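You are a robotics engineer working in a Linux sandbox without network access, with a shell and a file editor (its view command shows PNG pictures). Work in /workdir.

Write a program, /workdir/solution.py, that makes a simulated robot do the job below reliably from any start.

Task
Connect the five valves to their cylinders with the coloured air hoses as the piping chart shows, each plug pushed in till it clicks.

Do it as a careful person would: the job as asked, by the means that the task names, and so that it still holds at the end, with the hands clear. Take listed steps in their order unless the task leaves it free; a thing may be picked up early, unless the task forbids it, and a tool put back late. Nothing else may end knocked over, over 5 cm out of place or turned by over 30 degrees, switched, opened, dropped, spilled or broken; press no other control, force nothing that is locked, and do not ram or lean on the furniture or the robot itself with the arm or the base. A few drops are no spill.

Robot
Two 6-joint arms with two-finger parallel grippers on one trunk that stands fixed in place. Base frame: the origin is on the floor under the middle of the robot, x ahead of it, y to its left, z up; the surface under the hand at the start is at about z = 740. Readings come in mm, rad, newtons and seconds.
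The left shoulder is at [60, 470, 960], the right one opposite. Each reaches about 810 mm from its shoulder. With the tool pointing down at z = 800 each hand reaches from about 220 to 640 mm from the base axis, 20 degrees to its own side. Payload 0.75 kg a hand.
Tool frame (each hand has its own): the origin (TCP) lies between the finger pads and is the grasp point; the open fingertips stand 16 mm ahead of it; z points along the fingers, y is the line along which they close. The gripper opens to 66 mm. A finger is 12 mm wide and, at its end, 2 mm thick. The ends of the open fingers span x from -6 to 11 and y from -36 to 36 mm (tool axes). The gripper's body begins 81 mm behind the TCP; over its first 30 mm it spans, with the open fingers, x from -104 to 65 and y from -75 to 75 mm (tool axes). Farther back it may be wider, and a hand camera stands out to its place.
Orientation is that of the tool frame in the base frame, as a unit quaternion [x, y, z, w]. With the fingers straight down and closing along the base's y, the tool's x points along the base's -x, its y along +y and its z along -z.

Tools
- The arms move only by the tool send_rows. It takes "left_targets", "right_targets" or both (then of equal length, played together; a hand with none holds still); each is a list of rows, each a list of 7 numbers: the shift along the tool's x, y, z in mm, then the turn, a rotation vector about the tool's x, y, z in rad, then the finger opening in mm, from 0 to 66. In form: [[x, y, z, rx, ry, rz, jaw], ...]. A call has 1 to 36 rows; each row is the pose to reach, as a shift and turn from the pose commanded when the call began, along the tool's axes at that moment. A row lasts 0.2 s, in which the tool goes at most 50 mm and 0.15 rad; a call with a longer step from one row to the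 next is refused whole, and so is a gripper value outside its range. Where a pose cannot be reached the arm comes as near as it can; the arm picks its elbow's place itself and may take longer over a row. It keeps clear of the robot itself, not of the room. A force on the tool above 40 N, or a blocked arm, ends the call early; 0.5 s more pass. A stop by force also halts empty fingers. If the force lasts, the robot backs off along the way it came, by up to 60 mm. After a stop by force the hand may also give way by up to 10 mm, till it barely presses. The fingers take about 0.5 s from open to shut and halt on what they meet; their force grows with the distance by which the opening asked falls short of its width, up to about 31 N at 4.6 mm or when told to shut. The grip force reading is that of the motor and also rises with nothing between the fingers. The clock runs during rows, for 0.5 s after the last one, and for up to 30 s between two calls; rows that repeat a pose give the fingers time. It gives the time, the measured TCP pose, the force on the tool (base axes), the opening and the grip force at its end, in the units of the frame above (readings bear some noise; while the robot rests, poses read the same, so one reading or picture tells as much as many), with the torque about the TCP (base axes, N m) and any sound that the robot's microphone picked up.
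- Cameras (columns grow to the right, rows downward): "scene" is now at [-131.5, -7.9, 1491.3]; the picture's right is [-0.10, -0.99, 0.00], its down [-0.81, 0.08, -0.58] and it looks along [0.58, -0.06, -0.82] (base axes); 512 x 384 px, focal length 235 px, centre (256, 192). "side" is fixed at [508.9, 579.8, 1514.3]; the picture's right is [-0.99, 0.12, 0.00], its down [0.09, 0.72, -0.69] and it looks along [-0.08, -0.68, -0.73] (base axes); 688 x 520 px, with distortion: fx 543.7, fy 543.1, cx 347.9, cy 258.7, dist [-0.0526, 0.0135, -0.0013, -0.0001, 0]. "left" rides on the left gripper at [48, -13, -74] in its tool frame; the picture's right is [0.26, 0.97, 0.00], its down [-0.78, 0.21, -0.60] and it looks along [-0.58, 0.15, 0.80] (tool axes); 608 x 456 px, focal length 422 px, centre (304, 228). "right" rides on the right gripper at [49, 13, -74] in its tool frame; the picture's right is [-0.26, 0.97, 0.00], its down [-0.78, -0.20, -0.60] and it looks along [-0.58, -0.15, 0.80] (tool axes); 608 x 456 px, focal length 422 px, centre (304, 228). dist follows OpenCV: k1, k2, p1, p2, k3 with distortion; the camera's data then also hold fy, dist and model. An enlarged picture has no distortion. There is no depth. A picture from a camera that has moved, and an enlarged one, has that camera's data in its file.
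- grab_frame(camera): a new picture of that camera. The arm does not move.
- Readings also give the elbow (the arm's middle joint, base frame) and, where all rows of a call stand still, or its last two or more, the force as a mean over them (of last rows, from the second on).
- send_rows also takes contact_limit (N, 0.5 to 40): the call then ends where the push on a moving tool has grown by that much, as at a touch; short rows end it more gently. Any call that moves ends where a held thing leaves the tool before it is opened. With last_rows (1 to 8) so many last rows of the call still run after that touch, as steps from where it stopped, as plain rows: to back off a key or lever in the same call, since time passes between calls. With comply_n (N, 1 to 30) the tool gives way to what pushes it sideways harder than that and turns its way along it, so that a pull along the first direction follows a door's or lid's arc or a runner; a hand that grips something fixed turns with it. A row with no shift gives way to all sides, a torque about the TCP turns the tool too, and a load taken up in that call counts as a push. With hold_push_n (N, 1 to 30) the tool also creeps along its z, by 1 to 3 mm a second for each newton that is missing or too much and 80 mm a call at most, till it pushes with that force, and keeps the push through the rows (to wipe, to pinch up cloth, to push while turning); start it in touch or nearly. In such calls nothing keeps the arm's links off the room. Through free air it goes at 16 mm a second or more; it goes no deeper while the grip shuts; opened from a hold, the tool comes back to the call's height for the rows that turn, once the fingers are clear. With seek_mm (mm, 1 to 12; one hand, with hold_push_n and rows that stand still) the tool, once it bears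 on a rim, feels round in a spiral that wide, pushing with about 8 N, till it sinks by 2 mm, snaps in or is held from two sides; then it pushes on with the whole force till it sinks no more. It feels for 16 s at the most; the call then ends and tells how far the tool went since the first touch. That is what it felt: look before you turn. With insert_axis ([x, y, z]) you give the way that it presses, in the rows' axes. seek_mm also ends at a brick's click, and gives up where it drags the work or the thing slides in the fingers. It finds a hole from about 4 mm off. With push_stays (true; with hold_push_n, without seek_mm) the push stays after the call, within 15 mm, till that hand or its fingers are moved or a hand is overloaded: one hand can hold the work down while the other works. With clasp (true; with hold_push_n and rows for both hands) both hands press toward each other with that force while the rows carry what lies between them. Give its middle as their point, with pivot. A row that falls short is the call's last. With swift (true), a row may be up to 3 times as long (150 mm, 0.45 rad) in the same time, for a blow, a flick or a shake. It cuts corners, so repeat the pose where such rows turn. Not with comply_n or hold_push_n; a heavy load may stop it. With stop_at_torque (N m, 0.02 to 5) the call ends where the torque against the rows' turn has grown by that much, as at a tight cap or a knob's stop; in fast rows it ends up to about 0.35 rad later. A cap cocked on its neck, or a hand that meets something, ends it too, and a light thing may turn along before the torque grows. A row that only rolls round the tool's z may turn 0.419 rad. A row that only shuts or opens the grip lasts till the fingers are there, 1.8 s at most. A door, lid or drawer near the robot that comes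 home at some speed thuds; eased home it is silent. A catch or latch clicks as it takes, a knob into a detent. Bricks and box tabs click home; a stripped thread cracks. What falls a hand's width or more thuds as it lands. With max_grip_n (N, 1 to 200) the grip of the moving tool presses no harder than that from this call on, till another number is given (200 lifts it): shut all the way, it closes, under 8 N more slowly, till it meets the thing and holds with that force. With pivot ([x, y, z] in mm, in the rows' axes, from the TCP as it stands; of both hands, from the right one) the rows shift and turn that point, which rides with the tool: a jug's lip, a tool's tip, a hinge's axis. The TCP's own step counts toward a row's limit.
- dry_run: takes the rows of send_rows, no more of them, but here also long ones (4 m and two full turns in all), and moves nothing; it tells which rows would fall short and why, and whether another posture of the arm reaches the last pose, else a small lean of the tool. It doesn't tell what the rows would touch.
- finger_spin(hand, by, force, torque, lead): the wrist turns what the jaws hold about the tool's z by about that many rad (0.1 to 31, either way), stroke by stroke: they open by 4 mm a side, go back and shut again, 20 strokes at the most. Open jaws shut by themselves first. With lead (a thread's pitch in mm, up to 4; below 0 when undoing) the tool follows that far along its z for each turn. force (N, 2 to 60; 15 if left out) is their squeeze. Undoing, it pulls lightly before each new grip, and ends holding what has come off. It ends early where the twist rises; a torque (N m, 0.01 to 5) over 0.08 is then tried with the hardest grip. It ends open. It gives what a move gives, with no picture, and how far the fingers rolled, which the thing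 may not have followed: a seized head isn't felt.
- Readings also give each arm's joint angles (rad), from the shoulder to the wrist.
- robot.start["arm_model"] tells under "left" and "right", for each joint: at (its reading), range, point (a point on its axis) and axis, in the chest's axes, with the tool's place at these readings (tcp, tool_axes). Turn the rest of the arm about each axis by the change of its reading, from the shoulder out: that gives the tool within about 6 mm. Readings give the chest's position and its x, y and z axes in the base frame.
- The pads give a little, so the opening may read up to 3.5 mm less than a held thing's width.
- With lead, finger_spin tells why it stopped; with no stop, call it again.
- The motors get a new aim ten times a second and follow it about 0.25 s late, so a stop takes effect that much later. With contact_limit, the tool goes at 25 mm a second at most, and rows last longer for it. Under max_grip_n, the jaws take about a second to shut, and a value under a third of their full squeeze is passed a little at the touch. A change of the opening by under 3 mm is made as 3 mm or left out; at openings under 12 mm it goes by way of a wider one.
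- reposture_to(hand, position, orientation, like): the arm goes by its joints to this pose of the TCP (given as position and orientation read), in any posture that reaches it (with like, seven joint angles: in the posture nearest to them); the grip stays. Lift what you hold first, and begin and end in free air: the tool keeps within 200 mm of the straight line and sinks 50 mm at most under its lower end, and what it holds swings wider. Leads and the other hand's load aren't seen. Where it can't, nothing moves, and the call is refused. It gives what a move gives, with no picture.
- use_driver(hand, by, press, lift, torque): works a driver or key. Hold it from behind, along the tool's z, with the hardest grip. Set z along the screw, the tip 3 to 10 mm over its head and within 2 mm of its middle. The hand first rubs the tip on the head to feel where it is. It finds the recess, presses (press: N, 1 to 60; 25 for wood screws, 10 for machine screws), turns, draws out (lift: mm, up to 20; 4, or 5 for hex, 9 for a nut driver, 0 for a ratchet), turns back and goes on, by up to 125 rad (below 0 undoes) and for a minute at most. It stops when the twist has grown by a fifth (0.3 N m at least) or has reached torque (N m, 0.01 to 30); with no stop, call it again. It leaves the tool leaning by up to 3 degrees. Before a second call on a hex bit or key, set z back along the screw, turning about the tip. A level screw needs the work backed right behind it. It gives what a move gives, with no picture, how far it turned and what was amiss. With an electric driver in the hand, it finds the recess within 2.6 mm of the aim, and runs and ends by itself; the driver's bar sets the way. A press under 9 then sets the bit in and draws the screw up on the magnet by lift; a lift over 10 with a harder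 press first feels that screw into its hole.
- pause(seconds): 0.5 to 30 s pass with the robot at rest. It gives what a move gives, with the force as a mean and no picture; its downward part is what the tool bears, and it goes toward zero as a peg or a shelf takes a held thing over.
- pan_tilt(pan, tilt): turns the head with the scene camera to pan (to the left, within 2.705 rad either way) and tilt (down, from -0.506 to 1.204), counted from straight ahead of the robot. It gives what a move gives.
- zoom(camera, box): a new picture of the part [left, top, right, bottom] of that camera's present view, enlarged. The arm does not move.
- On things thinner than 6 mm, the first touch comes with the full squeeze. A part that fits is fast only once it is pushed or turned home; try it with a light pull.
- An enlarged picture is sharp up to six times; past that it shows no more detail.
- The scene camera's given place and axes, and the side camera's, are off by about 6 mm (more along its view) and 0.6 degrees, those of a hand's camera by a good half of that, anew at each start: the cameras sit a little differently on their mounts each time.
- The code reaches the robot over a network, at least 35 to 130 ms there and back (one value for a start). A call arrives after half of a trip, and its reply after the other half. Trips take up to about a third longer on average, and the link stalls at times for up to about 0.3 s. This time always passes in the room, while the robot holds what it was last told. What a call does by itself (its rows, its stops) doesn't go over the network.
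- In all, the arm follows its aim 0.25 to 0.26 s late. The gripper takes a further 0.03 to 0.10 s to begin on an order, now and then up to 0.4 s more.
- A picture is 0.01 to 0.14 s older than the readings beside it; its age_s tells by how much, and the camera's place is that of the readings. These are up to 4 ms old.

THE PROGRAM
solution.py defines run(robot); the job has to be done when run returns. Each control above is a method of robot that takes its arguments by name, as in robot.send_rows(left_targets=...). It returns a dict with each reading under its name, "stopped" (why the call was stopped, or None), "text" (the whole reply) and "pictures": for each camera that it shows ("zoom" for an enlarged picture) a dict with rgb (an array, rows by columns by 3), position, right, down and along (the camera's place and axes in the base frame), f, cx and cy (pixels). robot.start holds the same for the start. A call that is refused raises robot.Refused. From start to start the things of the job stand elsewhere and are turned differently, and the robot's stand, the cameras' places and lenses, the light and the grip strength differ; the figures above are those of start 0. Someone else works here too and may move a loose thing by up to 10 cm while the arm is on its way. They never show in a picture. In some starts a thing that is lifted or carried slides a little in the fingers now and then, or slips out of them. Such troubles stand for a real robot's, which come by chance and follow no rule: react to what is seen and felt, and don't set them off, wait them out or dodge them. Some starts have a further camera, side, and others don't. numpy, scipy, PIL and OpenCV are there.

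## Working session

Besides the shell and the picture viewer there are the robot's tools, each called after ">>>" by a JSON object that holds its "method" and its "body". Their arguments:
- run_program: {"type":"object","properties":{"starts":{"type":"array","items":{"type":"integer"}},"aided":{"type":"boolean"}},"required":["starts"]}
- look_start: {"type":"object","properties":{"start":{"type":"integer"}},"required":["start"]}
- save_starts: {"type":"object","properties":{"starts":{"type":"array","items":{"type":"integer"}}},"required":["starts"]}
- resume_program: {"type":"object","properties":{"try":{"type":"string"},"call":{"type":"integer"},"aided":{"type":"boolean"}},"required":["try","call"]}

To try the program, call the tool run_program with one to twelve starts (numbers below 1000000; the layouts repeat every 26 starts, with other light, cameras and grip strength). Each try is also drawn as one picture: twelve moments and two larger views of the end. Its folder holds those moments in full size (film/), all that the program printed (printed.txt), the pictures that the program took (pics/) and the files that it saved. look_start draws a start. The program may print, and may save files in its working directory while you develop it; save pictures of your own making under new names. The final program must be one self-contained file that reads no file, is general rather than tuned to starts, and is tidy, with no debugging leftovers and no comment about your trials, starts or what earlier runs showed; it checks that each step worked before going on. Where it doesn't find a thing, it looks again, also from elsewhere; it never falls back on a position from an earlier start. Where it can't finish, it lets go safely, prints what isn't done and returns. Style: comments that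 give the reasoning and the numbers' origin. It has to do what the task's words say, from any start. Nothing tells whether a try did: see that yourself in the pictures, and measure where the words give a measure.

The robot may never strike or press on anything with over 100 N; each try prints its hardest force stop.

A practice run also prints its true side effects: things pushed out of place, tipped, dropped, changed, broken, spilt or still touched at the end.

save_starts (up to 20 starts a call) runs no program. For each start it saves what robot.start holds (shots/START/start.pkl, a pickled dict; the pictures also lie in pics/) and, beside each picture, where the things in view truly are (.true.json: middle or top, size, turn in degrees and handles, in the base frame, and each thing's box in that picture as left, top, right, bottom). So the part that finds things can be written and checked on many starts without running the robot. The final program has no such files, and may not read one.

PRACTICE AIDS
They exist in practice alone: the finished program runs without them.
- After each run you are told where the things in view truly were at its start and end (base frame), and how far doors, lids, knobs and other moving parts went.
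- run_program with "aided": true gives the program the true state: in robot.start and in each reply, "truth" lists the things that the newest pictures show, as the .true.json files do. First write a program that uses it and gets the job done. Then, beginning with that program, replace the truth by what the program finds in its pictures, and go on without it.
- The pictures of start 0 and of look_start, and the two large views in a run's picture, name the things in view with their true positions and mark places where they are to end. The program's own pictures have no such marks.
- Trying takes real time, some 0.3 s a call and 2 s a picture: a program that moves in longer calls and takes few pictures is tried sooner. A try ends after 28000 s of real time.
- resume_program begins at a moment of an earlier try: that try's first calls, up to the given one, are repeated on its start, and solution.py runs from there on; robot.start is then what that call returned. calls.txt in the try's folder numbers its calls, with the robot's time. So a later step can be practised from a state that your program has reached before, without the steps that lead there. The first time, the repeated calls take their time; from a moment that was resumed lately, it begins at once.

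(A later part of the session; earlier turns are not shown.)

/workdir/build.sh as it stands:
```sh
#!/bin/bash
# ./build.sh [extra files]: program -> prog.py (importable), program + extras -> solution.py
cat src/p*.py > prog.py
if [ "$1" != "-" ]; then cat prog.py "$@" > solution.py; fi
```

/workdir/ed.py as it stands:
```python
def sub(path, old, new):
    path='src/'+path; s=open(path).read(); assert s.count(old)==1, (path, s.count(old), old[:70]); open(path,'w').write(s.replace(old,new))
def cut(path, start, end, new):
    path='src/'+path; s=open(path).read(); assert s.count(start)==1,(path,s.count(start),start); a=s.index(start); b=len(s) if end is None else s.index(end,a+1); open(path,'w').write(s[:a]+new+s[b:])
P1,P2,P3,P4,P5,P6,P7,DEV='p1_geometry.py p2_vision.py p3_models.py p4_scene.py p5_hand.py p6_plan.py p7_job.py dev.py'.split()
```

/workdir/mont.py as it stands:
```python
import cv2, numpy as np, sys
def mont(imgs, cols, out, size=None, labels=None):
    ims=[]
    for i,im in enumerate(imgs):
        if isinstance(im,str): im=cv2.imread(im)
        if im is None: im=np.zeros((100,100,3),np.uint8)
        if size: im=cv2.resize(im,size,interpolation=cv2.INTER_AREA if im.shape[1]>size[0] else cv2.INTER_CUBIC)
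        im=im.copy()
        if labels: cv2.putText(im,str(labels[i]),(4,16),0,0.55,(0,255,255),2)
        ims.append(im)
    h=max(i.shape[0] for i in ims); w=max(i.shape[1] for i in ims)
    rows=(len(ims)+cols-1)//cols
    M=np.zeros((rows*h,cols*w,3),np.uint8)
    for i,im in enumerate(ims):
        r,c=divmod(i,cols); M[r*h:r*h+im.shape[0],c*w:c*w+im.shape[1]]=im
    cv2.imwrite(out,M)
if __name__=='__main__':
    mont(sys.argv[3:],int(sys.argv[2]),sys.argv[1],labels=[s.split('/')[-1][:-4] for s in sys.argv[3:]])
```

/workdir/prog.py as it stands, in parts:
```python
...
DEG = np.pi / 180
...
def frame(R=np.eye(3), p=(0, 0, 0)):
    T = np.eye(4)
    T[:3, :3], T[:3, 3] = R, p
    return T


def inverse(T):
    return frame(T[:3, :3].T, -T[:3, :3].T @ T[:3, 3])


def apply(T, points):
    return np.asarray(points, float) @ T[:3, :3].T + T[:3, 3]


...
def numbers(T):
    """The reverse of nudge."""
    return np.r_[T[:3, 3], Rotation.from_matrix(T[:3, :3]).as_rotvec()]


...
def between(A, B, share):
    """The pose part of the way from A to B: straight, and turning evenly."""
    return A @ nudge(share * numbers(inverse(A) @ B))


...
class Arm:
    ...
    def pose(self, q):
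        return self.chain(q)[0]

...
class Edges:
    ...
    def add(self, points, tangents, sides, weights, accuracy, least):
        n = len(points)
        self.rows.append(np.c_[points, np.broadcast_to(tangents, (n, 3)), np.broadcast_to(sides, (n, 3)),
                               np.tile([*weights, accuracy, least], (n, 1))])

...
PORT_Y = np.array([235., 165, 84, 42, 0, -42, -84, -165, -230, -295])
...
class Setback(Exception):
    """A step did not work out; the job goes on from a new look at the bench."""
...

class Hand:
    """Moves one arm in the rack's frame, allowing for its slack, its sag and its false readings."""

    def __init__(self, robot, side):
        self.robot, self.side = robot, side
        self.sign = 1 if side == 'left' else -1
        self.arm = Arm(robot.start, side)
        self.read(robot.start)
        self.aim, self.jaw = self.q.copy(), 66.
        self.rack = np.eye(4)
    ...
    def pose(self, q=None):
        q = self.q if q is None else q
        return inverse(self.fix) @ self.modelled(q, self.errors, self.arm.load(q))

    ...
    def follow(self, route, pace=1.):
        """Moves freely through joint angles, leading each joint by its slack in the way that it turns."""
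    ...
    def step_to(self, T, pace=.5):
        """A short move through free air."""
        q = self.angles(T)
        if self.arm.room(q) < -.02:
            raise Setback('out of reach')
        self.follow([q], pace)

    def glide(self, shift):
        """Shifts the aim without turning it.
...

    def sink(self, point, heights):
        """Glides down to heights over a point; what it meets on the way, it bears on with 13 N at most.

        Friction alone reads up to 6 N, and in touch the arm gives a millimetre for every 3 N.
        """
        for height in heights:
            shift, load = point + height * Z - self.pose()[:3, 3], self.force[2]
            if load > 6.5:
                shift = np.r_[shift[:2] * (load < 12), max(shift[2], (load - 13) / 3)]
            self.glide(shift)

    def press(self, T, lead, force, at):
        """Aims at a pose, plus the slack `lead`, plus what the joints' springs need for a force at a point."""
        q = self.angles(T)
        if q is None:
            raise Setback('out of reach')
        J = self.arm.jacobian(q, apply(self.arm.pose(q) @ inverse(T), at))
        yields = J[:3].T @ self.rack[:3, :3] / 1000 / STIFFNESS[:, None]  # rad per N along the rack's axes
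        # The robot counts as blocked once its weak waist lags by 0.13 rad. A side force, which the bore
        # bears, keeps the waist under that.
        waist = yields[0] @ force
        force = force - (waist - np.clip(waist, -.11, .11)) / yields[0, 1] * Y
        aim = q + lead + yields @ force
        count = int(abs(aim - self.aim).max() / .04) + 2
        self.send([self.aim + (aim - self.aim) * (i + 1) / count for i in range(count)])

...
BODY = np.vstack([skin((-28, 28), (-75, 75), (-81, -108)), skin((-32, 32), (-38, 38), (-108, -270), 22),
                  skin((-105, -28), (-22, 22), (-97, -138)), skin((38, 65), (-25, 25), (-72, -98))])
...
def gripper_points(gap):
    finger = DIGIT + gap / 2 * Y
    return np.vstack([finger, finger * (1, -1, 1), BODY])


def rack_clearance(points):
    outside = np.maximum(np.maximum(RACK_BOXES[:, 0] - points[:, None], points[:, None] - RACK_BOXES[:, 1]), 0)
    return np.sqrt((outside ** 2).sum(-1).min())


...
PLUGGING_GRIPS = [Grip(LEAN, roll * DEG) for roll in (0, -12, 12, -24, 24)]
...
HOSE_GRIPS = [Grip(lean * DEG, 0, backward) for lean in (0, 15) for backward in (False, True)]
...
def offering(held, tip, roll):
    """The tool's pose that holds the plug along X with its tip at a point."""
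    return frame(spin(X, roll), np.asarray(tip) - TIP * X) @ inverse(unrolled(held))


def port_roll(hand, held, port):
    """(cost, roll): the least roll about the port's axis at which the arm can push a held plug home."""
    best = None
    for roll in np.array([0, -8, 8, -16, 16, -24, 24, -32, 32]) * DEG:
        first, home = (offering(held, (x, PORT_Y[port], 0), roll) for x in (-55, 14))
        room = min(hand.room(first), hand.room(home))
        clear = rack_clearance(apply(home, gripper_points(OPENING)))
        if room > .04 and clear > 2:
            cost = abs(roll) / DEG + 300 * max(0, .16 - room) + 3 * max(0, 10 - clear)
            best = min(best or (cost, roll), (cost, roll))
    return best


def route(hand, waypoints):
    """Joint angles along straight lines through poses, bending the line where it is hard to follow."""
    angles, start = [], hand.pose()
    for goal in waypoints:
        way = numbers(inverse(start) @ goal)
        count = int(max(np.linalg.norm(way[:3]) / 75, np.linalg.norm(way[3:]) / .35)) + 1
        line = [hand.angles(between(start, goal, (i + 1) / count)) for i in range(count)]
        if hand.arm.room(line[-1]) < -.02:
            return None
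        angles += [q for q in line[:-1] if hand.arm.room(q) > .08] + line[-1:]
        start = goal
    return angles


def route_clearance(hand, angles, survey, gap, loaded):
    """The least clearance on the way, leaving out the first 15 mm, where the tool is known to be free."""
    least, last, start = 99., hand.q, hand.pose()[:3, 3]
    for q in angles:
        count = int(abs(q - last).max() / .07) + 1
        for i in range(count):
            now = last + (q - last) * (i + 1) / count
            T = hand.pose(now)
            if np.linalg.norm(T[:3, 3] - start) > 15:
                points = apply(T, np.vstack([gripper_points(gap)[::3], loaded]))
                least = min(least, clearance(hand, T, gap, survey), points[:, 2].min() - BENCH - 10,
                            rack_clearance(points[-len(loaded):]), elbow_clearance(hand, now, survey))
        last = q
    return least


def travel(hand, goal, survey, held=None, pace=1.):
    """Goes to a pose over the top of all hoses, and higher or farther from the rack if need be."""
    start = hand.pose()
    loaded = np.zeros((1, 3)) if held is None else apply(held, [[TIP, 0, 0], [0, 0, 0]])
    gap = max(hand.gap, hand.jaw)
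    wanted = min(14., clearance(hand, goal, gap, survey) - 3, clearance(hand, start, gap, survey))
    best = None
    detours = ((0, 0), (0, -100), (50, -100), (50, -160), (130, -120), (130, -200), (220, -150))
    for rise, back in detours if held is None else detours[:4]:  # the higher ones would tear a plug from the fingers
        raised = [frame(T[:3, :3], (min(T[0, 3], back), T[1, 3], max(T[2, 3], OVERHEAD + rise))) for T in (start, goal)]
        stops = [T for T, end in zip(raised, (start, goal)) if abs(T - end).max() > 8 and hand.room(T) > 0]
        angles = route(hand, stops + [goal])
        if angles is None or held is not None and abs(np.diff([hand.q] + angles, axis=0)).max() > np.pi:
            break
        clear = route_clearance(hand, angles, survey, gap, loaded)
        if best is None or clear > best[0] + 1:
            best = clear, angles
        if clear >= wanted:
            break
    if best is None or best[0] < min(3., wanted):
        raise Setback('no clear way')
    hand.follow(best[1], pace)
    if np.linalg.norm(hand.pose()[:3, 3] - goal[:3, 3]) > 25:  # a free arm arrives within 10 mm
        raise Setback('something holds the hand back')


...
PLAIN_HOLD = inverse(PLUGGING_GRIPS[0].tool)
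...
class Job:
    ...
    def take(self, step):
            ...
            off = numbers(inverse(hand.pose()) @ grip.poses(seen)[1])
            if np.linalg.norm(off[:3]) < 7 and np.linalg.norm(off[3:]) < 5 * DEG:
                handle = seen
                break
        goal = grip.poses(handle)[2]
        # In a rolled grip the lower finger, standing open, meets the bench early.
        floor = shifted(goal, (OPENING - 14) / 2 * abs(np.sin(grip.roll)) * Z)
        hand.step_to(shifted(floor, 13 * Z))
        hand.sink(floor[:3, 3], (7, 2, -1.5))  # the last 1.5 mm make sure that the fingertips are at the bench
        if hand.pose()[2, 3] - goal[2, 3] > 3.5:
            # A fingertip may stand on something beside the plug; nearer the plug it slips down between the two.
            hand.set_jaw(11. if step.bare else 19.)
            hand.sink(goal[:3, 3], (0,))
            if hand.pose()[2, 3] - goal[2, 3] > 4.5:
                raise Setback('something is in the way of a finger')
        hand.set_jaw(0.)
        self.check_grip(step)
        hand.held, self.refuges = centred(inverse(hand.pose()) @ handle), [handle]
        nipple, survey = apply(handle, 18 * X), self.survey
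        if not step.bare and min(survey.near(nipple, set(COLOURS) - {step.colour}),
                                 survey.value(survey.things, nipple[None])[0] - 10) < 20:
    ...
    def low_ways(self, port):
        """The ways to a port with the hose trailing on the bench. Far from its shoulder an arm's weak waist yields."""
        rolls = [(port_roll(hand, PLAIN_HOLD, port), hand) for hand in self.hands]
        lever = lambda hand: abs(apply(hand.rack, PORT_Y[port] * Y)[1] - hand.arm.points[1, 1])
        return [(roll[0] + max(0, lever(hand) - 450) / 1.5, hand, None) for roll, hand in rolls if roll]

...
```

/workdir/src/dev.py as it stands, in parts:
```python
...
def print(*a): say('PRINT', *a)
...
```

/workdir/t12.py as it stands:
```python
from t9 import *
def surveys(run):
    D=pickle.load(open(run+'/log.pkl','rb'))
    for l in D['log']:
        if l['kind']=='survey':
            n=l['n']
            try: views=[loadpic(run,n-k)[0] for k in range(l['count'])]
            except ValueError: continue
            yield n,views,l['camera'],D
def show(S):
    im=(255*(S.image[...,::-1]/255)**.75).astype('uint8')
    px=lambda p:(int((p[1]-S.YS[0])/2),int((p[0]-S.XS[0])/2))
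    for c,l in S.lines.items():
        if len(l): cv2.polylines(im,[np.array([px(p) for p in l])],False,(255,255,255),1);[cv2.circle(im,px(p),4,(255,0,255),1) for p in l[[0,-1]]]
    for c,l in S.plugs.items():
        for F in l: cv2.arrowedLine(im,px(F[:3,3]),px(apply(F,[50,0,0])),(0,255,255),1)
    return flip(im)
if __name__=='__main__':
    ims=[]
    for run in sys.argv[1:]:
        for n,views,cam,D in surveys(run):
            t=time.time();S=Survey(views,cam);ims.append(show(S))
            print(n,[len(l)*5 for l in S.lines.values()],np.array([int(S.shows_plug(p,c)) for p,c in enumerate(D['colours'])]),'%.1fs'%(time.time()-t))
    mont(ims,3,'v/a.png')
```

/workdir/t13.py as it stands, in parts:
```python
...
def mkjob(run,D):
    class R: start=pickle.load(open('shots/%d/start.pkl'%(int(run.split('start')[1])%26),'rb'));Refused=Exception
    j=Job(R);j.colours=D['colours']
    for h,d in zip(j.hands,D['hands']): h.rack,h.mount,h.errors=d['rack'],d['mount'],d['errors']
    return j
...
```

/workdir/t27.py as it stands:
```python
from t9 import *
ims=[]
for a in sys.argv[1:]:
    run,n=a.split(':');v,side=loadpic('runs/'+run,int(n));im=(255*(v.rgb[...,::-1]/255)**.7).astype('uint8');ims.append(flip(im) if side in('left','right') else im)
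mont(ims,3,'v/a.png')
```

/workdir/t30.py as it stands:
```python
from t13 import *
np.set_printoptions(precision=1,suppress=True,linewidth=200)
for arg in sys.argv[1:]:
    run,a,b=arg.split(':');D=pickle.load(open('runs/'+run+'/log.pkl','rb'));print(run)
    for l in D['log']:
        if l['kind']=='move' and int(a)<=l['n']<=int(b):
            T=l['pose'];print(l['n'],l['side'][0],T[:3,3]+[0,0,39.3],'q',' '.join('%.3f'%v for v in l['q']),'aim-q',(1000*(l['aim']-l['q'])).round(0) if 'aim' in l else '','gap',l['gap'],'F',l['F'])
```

```bash
cd /workdir && python3 - <<'E'
from ed import *
cut(P5,"    def sink(self, point, heights):","    def press(",'''    def sink(self, point, heights):
        """Glides down to heights over a point; what it meets on the way, it bears on with about 12 N.

        Friction alone reads up to 6 N, and in touch the arm gives a millimetre for every 4.5 N.
        """
        for height in heights:
            shift, load = point + height * Z - self.pose()[:3, 3], self.force[2]
            if load > 6.5 or height < 2:
                shift = np.r_[shift[:2] * (load < 12), max(shift[2], (load - 12) / 4.5)]
            self.glide(shift)

''')
sub(P5,"""        if self.arm.room(q) < -.02:
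            raise Setback('out of reach')
        self.follow([q], pace)
""","""        if self.arm.room(q) < -.02 or unwinds(self.q, q):
            raise Setback('out of reach')
        self.follow([q], pace)
""")
sub(P5,'''class Hand:
''','''def unwinds(*angles):
    """Whether a joint would have to go the long way round between one set of angles and the next."""
    return abs(np.diff(angles, axis=0)).max() > np.pi


class Hand:
''')
sub(P7,"hand.sink(floor[:3, 3], (7, 2, -1.5))  # the last 1.5 mm make sure that the fingertips are at the bench",
 "hand.sink(floor[:3, 3], (7, 2.5, .5, -1.5))  # the last 1.5 mm make sure that the fingertips are at the bench")
sub(P7,"hand.sink(goal[:3, 3], (0,))","hand.sink(goal[:3, 3], (0, 0))")
cut(P6,"def port_roll(","def route_clearance(",'''def port_roll(hand, held, port):
    """(cost, roll): the least roll about the port's axis at which the arm can push a held plug home."""
    best = None
    for roll in np.array([0, -8, 8, -16, 16, -24, 24, -32, 32]) * DEG:
        first, home = (offering(held, (x, PORT_Y[port], 0), roll) for x in (-55, 14))
        angles = [hand.angles(first), hand.angles(home)]
        room, clear = min(map(hand.arm.room, angles)), rack_clearance(apply(home, BODY))
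        if room > .04 and clear > 2 and not unwinds(*[hand.q] * (hand.held is not None), *angles):
            cost = abs(roll) / DEG + 300 * max(0, .16 - room) + 3 * max(0, 10 - clear)
            best = min(best or (cost, roll), (cost, roll))
    return best


def route(hand, waypoints):
    """Joint angles along straight lines through poses, bending the line where it is hard to follow."""
    angles, start, end = [], hand.pose(), hand.angles(waypoints[-1])
    if hand.arm.room(end) < -.02:
        return None
    for goal in waypoints:
        way = numbers(inverse(start) @ goal)
        count = int(max(np.linalg.norm(way[:3]) / 75, np.linalg.norm(way[3:]) / .35)) + 1
        line = [hand.angles(between(start, goal, (i + 1) / count)) for i in range(count)]
        angles += [q for q in line[:-1] if hand.arm.room(q) > .08] + line[-1:]
        start = goal
    # A wrist joint that would pass its end and come back stays on this side of it.
    return [q for q in angles if (abs(q - hand.q) + abs(q - end) - abs(end - hand.q)).max() < np.pi]


''')
sub(P6,"if angles is None or held is not None and abs(np.diff([hand.q] + angles, axis=0)).max() > np.pi:","if angles is None or held is not None and unwinds(hand.q, *angles):")
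E
./build.sh src/dev.py; cat > t34.py <<'E'
from t13 import *
np.set_printoptions(precision=2,suppress=True,linewidth=200)
run='runs/028_start20'
D=pickle.load(open(run+'/log.pkl','rb'));j=mkjob(run,D)
for x in (440,490,540,590):
  for y in (20,-30,-80,-130,-180):
    for h in j.hands: h.rack=frame(p=(x-10,y,779.3));h.errors[:]=0
    print(x,y,' '.join('%12s'%'/'.join('%s%.0f:%.0f'%(h.side[0],port_roll(h,PLAIN_HOLD,p)[1]/DEG,c) for c,h,_ in j.low_ways(p) if c<150) for p in range(10)))
E
python3 t34.py
```

```text
440 20         l0:0         l0:0 l0:0/r24:107   l0:0/r8:63   l0:0/r0:27   l0:28/r0:0  l-8:64/r0:0         r0:0         r0:0         r0:0
440 -30         l0:0 l0:0/r32:144   l0:0/r0:49   l0:5/r0:21   l0:33/r0:0  l-8:69/r0:0 l-24:114/r0:0         r0:0         r0:0         r0:0
440 -80         l0:0  l0:0/r16:86  l0:11/r0:16   l0:39/r0:0  l-8:80/r0:0 l-32:127/r0:0         r0:0         r0:0         r0:0        r-8:8
440 -130 l0:0/r16:120   l0:0/r0:37   l0:44/r0:0 l-16:88/r0:0 l-32:134/r0:0         r0:0         r0:0         r0:0        r-8:8        r-8:8
440 -180   l0:0/r0:51   l0:23/r0:3 l-16:102/r0:0         r0:0         r0:0         r0:0         r0:0         r0:0        r-8:8        r-8:8
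490 20         l0:0         l0:0 l0:0/r32:116  l0:0/r16:71   l0:0/r0:27   l0:28/r0:0 l-16:72/r0:0         r0:0         r0:0         r0:0
490 -30         l0:0         l0:0   l0:0/r8:60   l0:5/r0:21   l0:33/r0:0 l-16:77/r0:0 l-32:133/r0:0         r0:0         r0:0         r0:2
490 -80         l0:0  l0:0/r24:94  l0:11/r0:16  l-8:47/r0:0 l-24:91/r0:0 l-32:149/r0:0         r0:0         r0:0         r0:0        r-8:8
490 -130 l0:0/r32:131   l0:0/r0:43  l-8:52/r0:0 l-24:96/r0:0         r0:0         r0:0         r0:0         r0:0         r0:7        r-8:8
490 -180   l0:0/r8:62   l0:23/r0:3 l-24:122/r0:0         r0:0         r0:0         r0:0         r0:0         r0:5        r-8:8         r8:9
540 20         l0:0         l0:0         l0:0  l0:0/r24:83   l0:0/r8:35  l-8:37/r0:0 l-24:86/r0:0         r0:0         r0:0         r0:6
540 -30         l0:0         l0:0  l0:0/r24:73   l0:5/r8:29 l-16:49/r0:0 l-32:93/r0:0         r0:0         r0:0         r0:0        r-8:8
540 -80         l0:0 l0:0/r32:116  l0:11/r0:22 l-16:55/r0:0 l-32:107/r0:0         r0:0         r0:0         r0:0        r-8:8       r-8:13
540 -130         l0:0  l0:0/r16:53 l-16:74/r0:0 l-32:134/r0:0         r0:0         r0:0         r0:0        r-8:8        r-8:8       r24:24
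540 -180  l0:0/r24:87  l-8:31/r0:3         r0:0         r0:0         r0:0         r0:0         r0:2        r-8:8       r-8:23       r16:16
590 20         l0:5         l0:0         l0:0 l0:0/r32:120 l-8:8/r24:52 l-24:55/r8:8 l-32:123/r0:0         r0:0         r0:0        r-8:8
590 -30         l0:0         l0:0 l0:0/r32:104 l-8:19/r24:45 l-24:69/r8:8         r0:0         r0:0         r0:0         r0:7        r-8:8
590 -80         l0:0         l0:0 l-8:34/r16:34 l-24:83/r0:1         r0:0         r0:0         r0:0         r0:0        r-8:8      r-16:25
590 -130         l0:0  l0:4/r24:78 l-32:103/r0:0         r0:0         r0:0         r0:0         r0:0        r-8:8       r-8:19       r24:24
590 -180 l0:0/r32:119 l-24:60/r8:14         r0:0         r0:0         r0:0         r0:0        r-8:8       r-8:13       r24:24       r24:24
```

```bash
cd /workdir && python3 - <<'E'
from ed import *
sub(P6,"for roll in np.array([0, -8, 8, -16, 16, -24, 24, -32, 32]) * DEG:","for roll in np.array([0, -6, 6, -12, 12, -18, 18, -24, 24, -32, 32]) * DEG:")
E
./build.sh src/dev.py; awk -F'[][ ]' '$2>=31 && $2<=75 || $2>=198 && $2<=215' runs/028_start23/dev.txt | grep -v search | cut -c1-160; python3 mont.py v/a.png 3 $(ls runs/028_start23/d*_survey.jpg | sed -n '1p;6,16p')
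```

```text
[31 49s] TAKE left yellow VALVE C [-14.1 149.4 -31.3] yaw 42 pitch 0.0 lean 40 roll -12   crowd 0.00 cost 79
[33 57s]  spot NONE
[35 60s]  spot [ -9.9 158.  -31.4] yaw 64 pitch 0.8 moved [ 4.1  8.6 -0.1]
[35 60s] PRINT Setback with the yellow hose for VALVE C: it lies awkwardly
[42 70s] TAKE left yellow VALVE C [-14.1 149.4 -31.3] yaw 42 pitch 0.0 lean 40 roll -18   crowd 0.00 cost 29
[44 80s]  spot NONE
[46 82s]  spot [ -9.7 158.1 -31.4] yaw 64 pitch 1.0 moved [ 4.4  8.8 -0.1]
[46 82s] PRINT Setback with the yellow hose for VALVE C: it lies awkwardly
[53 92s] TAKE left yellow VALVE C [-14.1 149.4 -31.3] yaw 42 pitch 0.0 lean 40 roll -12   crowd 0.00 cost 43
[55 102s]  spot NONE
[57 104s]  spot [ -9.6 157.6 -31.2] yaw 64 pitch 1.4 moved [4.4 8.3 0.1]
[57 104s] PRINT Setback with the yellow hose for VALVE C: it lies awkwardly
[64 115s] TAKE left yellow VALVE C [-14.1 149.4 -31.3] yaw 42 pitch 0.0 lean 40 roll -18   crowd 0.00 cost 156
[66 125s]  spot NONE
[68 128s]  spot [ -9.4 158.5 -31.7] yaw 64 pitch 0.9 moved [ 4.6  9.2 -0.4]
[68 128s] PRINT Setback with the yellow hose for VALVE C: it lies awkwardly
[75 138s] TAKE right black VALVE D [-119.2 -331.8  -31.3] yaw -77 pitch 0.0 lean 40 roll 0   crowd 0.00 cost 167
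[198 315s] TAKE right yellow VALVE C [-82.4 -15.5 -31.3] yaw 87 pitch 0.0 lean 15 roll 0  BARE crowd 0.00 cost 207
[200 324s]  spot [-78.6 -15.7 -31.3] yaw 88 pitch 0.0 moved [ 3.8 -0.2  0. ]
[202 325s]  spot [-79.1 -15.7 -31.3] yaw 88 pitch 0.0 moved [-0.5  0.   0. ]
[208 332s] PRINT Setback with the yellow hose for VALVE C: something is in the way of a finger
[215 340s] TAKE right blue VALVE B [-231.8 -208.   -31.3] yaw -86 pitch 0.0 lean 40 roll 0   crowd 0.00 cost 270
```

View /workdir/v/a.png

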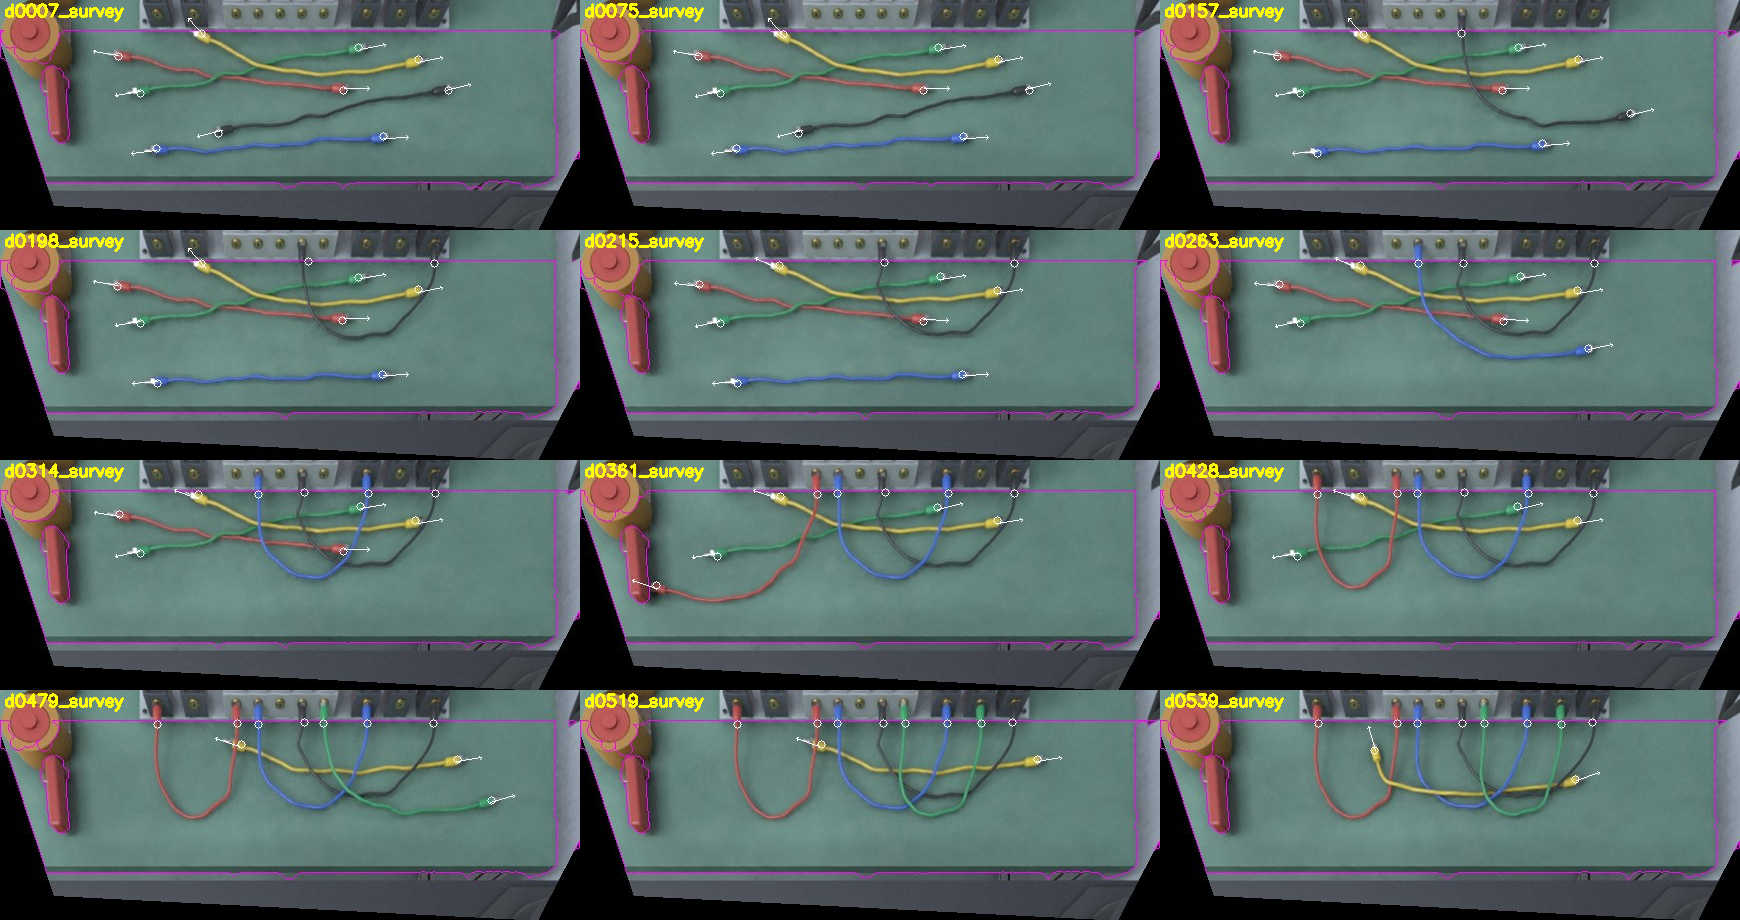

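```bash
cd /workdir && python3 t30.py 028_start23:199:209 028_start23:523:531 028_start22:552:561 | cut -c1-150; python3 - <<'E'
from prog import *
for g in HOSE_GRIPS[::2]+[PLUGGING_GRIPS[0]]: print(g.lean/DEG,g.tool[2,3]+8)
E
python3 t27.py 028_start23:200 028_start23:202 028_start22:554
```

```text
028_start23
199 r [-86.7 -56.4  73.4] q 0.694 0.743 1.290 0.246 0.970 -0.955 aim-q [-2. -5. -4.  8. -5. -6.] gap 40.2 F [-3.4, -2.1, 2.8]
201 r [-75.6 -29.6  43.3] q 0.717 0.884 1.127 0.244 0.988 -0.944 aim-q [ 7. -8. -4.  7. -7. -3.] gap 27.0 F [-11.3, -11.2, 4.2]
203 r [-71.8 -26.4  36.4] q 0.717 0.911 1.099 0.243 0.983 -0.932 aim-q [ 15.  -5.  -5.   6. -13.  -6.] gap 27.0 F [-8.9, -10.6, 6.9]
204 r [-71.5 -24.6  35.1] q 0.721 0.910 1.106 0.239 0.963 -0.920 aim-q [ 12. -17.  12.   9.  -2.  -4.] gap 27.2 F [5.9, 0.7, 6.9]
205 r [-74.1 -25.9  31.4] q 0.723 0.902 1.136 0.239 0.935 -0.920 aim-q [ 22. -22.  15.  10.   3.   3.] gap 27.5 F [11.3, 4.0, 5.6]
206 r [-72.3 -23.9  28.7] q 0.726 0.904 1.147 0.239 0.901 -0.913 aim-q [31. -1. 16. 15.  1. -3.] gap 27.5 F [3.7, -4.0, 12.8]
207 r [-67.4 -26.8  29.1] q 0.717 0.903 1.148 0.239 0.892 -0.920 aim-q [40.  0. 15. 15. 10.  4.] gap 11.5 F [8.2, -1.5, 12.3]
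208 r [-67.3 -26.8  29. ] q 0.716 0.903 1.148 0.241 0.892 -0.920 aim-q [40.  0. 15. 13. 10.  4.] gap 11.5 F [8.2, -1.8, 11.7]
209 r [-65.  -26.2  30.9] q 0.716 0.902 1.145 0.237 0.887 -0.925 aim-q [  1. -21.  -4.   6.   4.   5.] gap 10.5 F [-3.1, -6.2, 4.3]
028_start23
524 r [-79.4   2.5  29.3] q 0.792 0.948 1.048 0.129 0.939 -0.454 aim-q [  3.  -8. -22.   4.   2.  -1.] gap 27.2 F [-9.5, -9.4, 2.2]
525 r [-78.6   5.5  24.5] q 0.795 0.967 1.028 0.129 0.939 -0.454 aim-q [  1. -13. -10.   4.   1.   0.] gap 27.2 F [-10.0, -10.8, 3.9]
526 r [-78.4   5.6  20.8] q 0.794 0.974 1.029 0.131 0.930 -0.454 aim-q [ -0. -13.  -4.   3.  -3.  -3.] gap 27.2 F [-7.2, -7.5, 3.2]
527 r [-76.6   7.3  20. ] q 0.794 0.976 1.028 0.133 0.915 -0.459 aim-q [ -1. -12.   5.   3.  -0.  -2.] gap 27.2 F [1.8, 2.4, 3.0]
528 r [-78.3   6.9  18. ] q 0.794 0.980 1.026 0.138 0.922 -0.469 aim-q [ -1. -15.   7.  -2.  -7.   8.] gap 5.0 F [-8.7, -8.2, 2.7]
529 r [-77.5   7.5  58.9] q 0.794 0.916 1.007 0.129 1.007 -0.464 aim-q [ -1. -47.  -5.  -1.   2.  11.] gap 5.0 F [8.4, 7.5, -6.1]
530 r [-118.4   89.1   57.2] q 0.945 1.083 0.686 0.061 1.121 -0.206 aim-q [ -1.  17. -28.  -0.  18.  -1.] gap 5.0 F [2.0, 4.0, 2.4]
531 r [-119.3   85.2   26.7] q 0.944 1.143 0.664 0.056 1.114 -0.204 aim-q [ -3. -15. -16.  -0.  -8.  -3.] gap 5.0 F [-10.5, -13.0, 4.4]
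028_start22
553 r [-229.3 -147.5   48.7] q 1.123 0.593 1.866 -0.379 1.288 2.710 aim-q [-19.  -2.  48. -20. -44.   5.] gap 27.3 F [-0.2, 1.9, 2.3]
555 r [-229.4 -147.8   48.5] q 1.123 0.593 1.868 -0.379 1.286 2.710 aim-q [-19.  -5.  50. -20. -47.   3.] gap 27.3 F [0.2, 0.6, 1.5]
557 r [-229.4 -148.    48.4] q 1.122 0.593 1.868 -0.379 1.286 2.710 aim-q [-19.  -6.  50. -20. -48.   3.] gap 27.3 F [-0.3, 0.5, 2.7]
559 r [-229.4 -148.2   48.1] q 1.122 0.594 1.868 -0.379 1.286 2.710 aim-q [-36.   1.  85. -36. -91.  12.] gap 27.3 F [0.2, -0.1, 3.1]
560 r [-229.4 -148.3   48. ] q 1.122 0.594 1.868 -0.379 1.286 2.710 aim-q [ -35.   16.   84.  -41. -106.   27.] gap 27.3 F [-0.7, 0.0, 3.0]
561 r [-229.5 -148.4   47.9] q 1.122 0.594 1.868 -0.379 1.286 2.710 aim-q [ -73.   65.  152.  -89. -220.   64.] gap 27.3 F [0.4, 0.4, 3.3]
0.0 15.9
14.999999999999998 17.45724309377763
40.0 17.393114160149583
```

View /workdir/v/a.png

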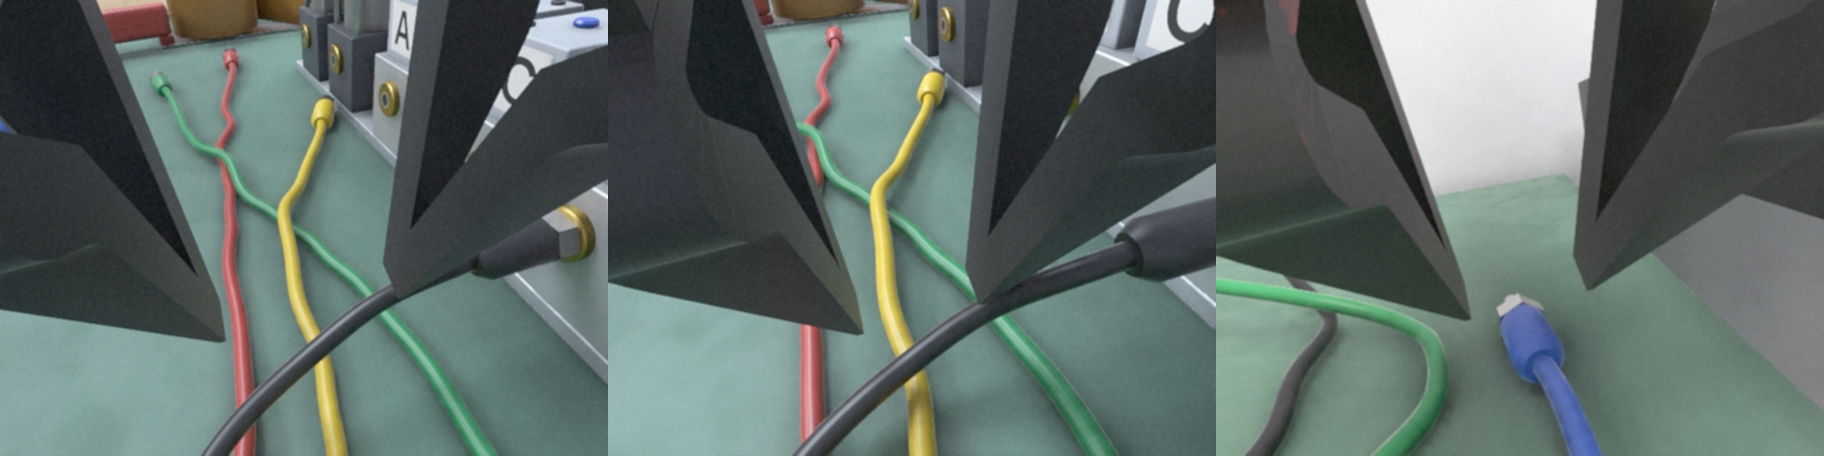

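```bash
cd /workdir && cat > t35.py <<'E'
from t13 import *
import glob
np.set_printoptions(precision=0,suppress=True,linewidth=200)
rows=[]
for run in sorted(glob.glob('runs/02[5-9]_start*')+glob.glob('runs/03*_start*')):
    try: D=pickle.load(open(run+'/log.pkl','rb'));j=mkjob(run,D)
    except Exception: continue
    for l in D['log']:
        if l['kind']!='move' or l['pose'][0,3]>-170 or l['pose'][2,3]>80: continue
        h=j.hands[l['side']=='right'];T=h.arm.pose(l['q']);A=h.arm.pose(l['aim'])
        P=apply(T,gripper_points(l['gap']));c=np.maximum(P[:,0]-160,P[:,2]-840);i=c.argmin()
        lag=np.linalg.norm(A[:3,3]-T[:3,3])
        rows.append((c[i],run[5:],l['n'],l['side'][0],lag,np.linalg.norm(l['F']),P[i],gripper_points(l['gap'])[i],T[:3,3]))
rows.sort(key=lambda r:r[0]);seen=set()
for r in rows[:400]:
    k=(r[1],r[2]//12,r[4]>11 and r[5]<6)
    if k in seen: continue
    seen.add(k);print('%.0f'%r[0],*r[1:4],'lag %.0f F %.0f'%r[4:6],*r[6:],'STALL'*bool(k[2]))
E
python3 t35.py | head -40
```

```text
8 028_start22 561 r lag 70 F 3 [ 168. -163.  845.] [ 28. -75. -94.] [ 255. -228.  786.] STALL
8 028_start22 565 r lag 147 F 5 [ 168. -163.  843.] [ 28. -75. -94.] [ 256. -229.  785.] STALL
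9 027_start1 278 l lag 7 F 19 [159.  95. 849.] [-105.   22.  -97.] [268.  91. 754.] 
9 028_start16 482 r lag 165 F 3 [ 169. -272.  846.] [ 28. -75. -94.] [ 246. -348.  786.] STALL
9 028_start16 479 r lag 123 F 3 [ 169. -272.  846.] [ 28. -75. -94.] [ 247. -348.  786.] STALL
9 027_start1 296 l lag 11 F 6 [162.  99. 849.] [-105.   22.  -97.] [270.  92. 754.] 
12 027_start16 174 l lag 11 F 15 [136. -11. 852.] [-105.  -22.  -97.] [246. -18. 758.] 
12 027_start16 175 l lag 14 F 5 [136. -11. 852.] [-105.  -22.  -97.] [246. -18. 758.] STALL
13 027_start16 192 l lag 15 F 4 [135. -14. 853.] [-105.  -22.  -97.] [245. -26. 758.] STALL
13 027_start16 191 l lag 14 F 5 [137. -13. 853.] [-105.  -22.  -97.] [246. -26. 759.] STALL
13 027_start16 190 l lag 11 F 9 [137. -13. 853.] [-105.  -22.  -97.] [246. -26. 758.] 
13 027_start16 150 l lag 11 F 4 [138. -13. 853.] [-105.  -22.  -97.] [248. -25. 759.] STALL
13 027_start13 330 l lag 8 F 15 [155.  73. 853.] [-105.   22.  -97.] [263.  74. 758.] 
14 027_start16 149 l lag 11 F 3 [138. -13. 854.] [-105.  -22.  -97.] [247. -24. 760.] 
14 028_start22 577 r lag 3 F 3 [ 174. -211.  853.] [  28.  -75. -108.] [ 259. -257.  759.] 
14 028_start22 573 r lag 3 F 4 [ 174. -211.  849.] [ 28. -75. -81.] [ 257. -248.  780.] 
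15 028_start16 497 r lag 34 F 3 [ 175. -322.  852.] [ 28. -75. -94.] [ 252. -374.  770.] STALL
15 028_start16 495 r lag 7 F 3 [ 175. -322.  852.] [ 28. -75. -94.] [ 252. -374.  770.] 
16 027_start16 158 l lag 11 F 4 [137. -14. 856.] [-105.  -22.  -97.] [247. -24. 762.] 
17 027_start13 194 l lag 12 F 10 [177.  20. 846.] [ 65.  25. -85.] [264.  -1. 782.] 
18 028_start16 114 l lag 7 F 7 [178. 205. 824.] [  28.   75. -108.] [272. 276. 760.] 
20 028_start16 468 r lag 3 F 3 [ 179. -249.  860.] [ 28. -61. -81.] [ 243. -316.  809.] 
20 027_start1 121 l lag 7 F 5 [155.  -7. 860.] [ 65. -25. -72.] [241.  10. 812.] 
20 028_start22 551 r lag 4 F 8 [ 180. -136.  860.] [ 28. -56. -81.] [ 247. -197.  813.] 
21 028_start16 516 r lag 20 F 11 [181. -26. 859.] [ 28.  75. -81.] [247.  50. 806.] 
22 028_start22 500 r lag 1 F 10 [ 182. -103.  822.] [ 28. -75. -81.] [ 260. -156.  760.] 
22 028_start16 515 r lag 3 F 5 [182. -27. 816.] [ 28.  75. -81.] [248.  50. 763.] 
22 027_start24 140 l lag 6 F 4 [173.  -4. 862.] [ 65. -25. -72.] [261.   4. 815.] 
22 028_start20 679 r lag 4 F 8 [ 182. -396.  861.] [ 28. -75. -81.] [ 266. -450.  806.] 
22 027_start1 275 l lag 3 F 4 [159.  92. 862.] [-105.   22.  -97.] [268.  87. 768.] 
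22 027_start19 154 l lag 5 F 3 [182. -14. 862.] [ 65. -25. -72.] [271. -15. 815.] 
23 028_start20 704 r lag 2 F 3 [ 183. -386.  857.] [ 28. -75. -81.] [ 287. -399.  814.] 
23 028_start22 141 l lag 4 F 6 [183. 180. 857.] [ 28.  75. -81.] [269. 242. 815.] 
24 027_start19 170 l lag 6 F 10 [184. -10. 860.] [ 65. -25. -72.] [272. -12. 814.] 
24 027_start19 138 l lag 6 F 5 [184. -15. 860.] [ 65. -25. -72.] [273. -15. 814.] 
25 027_start21 95 l lag 4 F 10 [185.  88. 852.] [ 28. -75. -94.] [267. 104. 761.] 
25 026_start12 283 r lag 2 F 4 [ 185. -313.  863.] [ 28. -75. -94.] [ 280. -371.  807.] 
25 028_start16 107 l lag 2 F 3 [185. 219. 845.] [  28.   75. -108.] [280. 288. 779.] 
26 027_start19 188 l lag 12 F 11 [186. -20. 857.] [ 65. -25. -85.] [259.  -5. 777.] 
26 028_start18 120 l lag 5 F 7 [186. 159. 861.] [ 28.  75. -94.] [277. 227. 812.] 
BrokenPipeError: [Errno 32] Broken pipe
```

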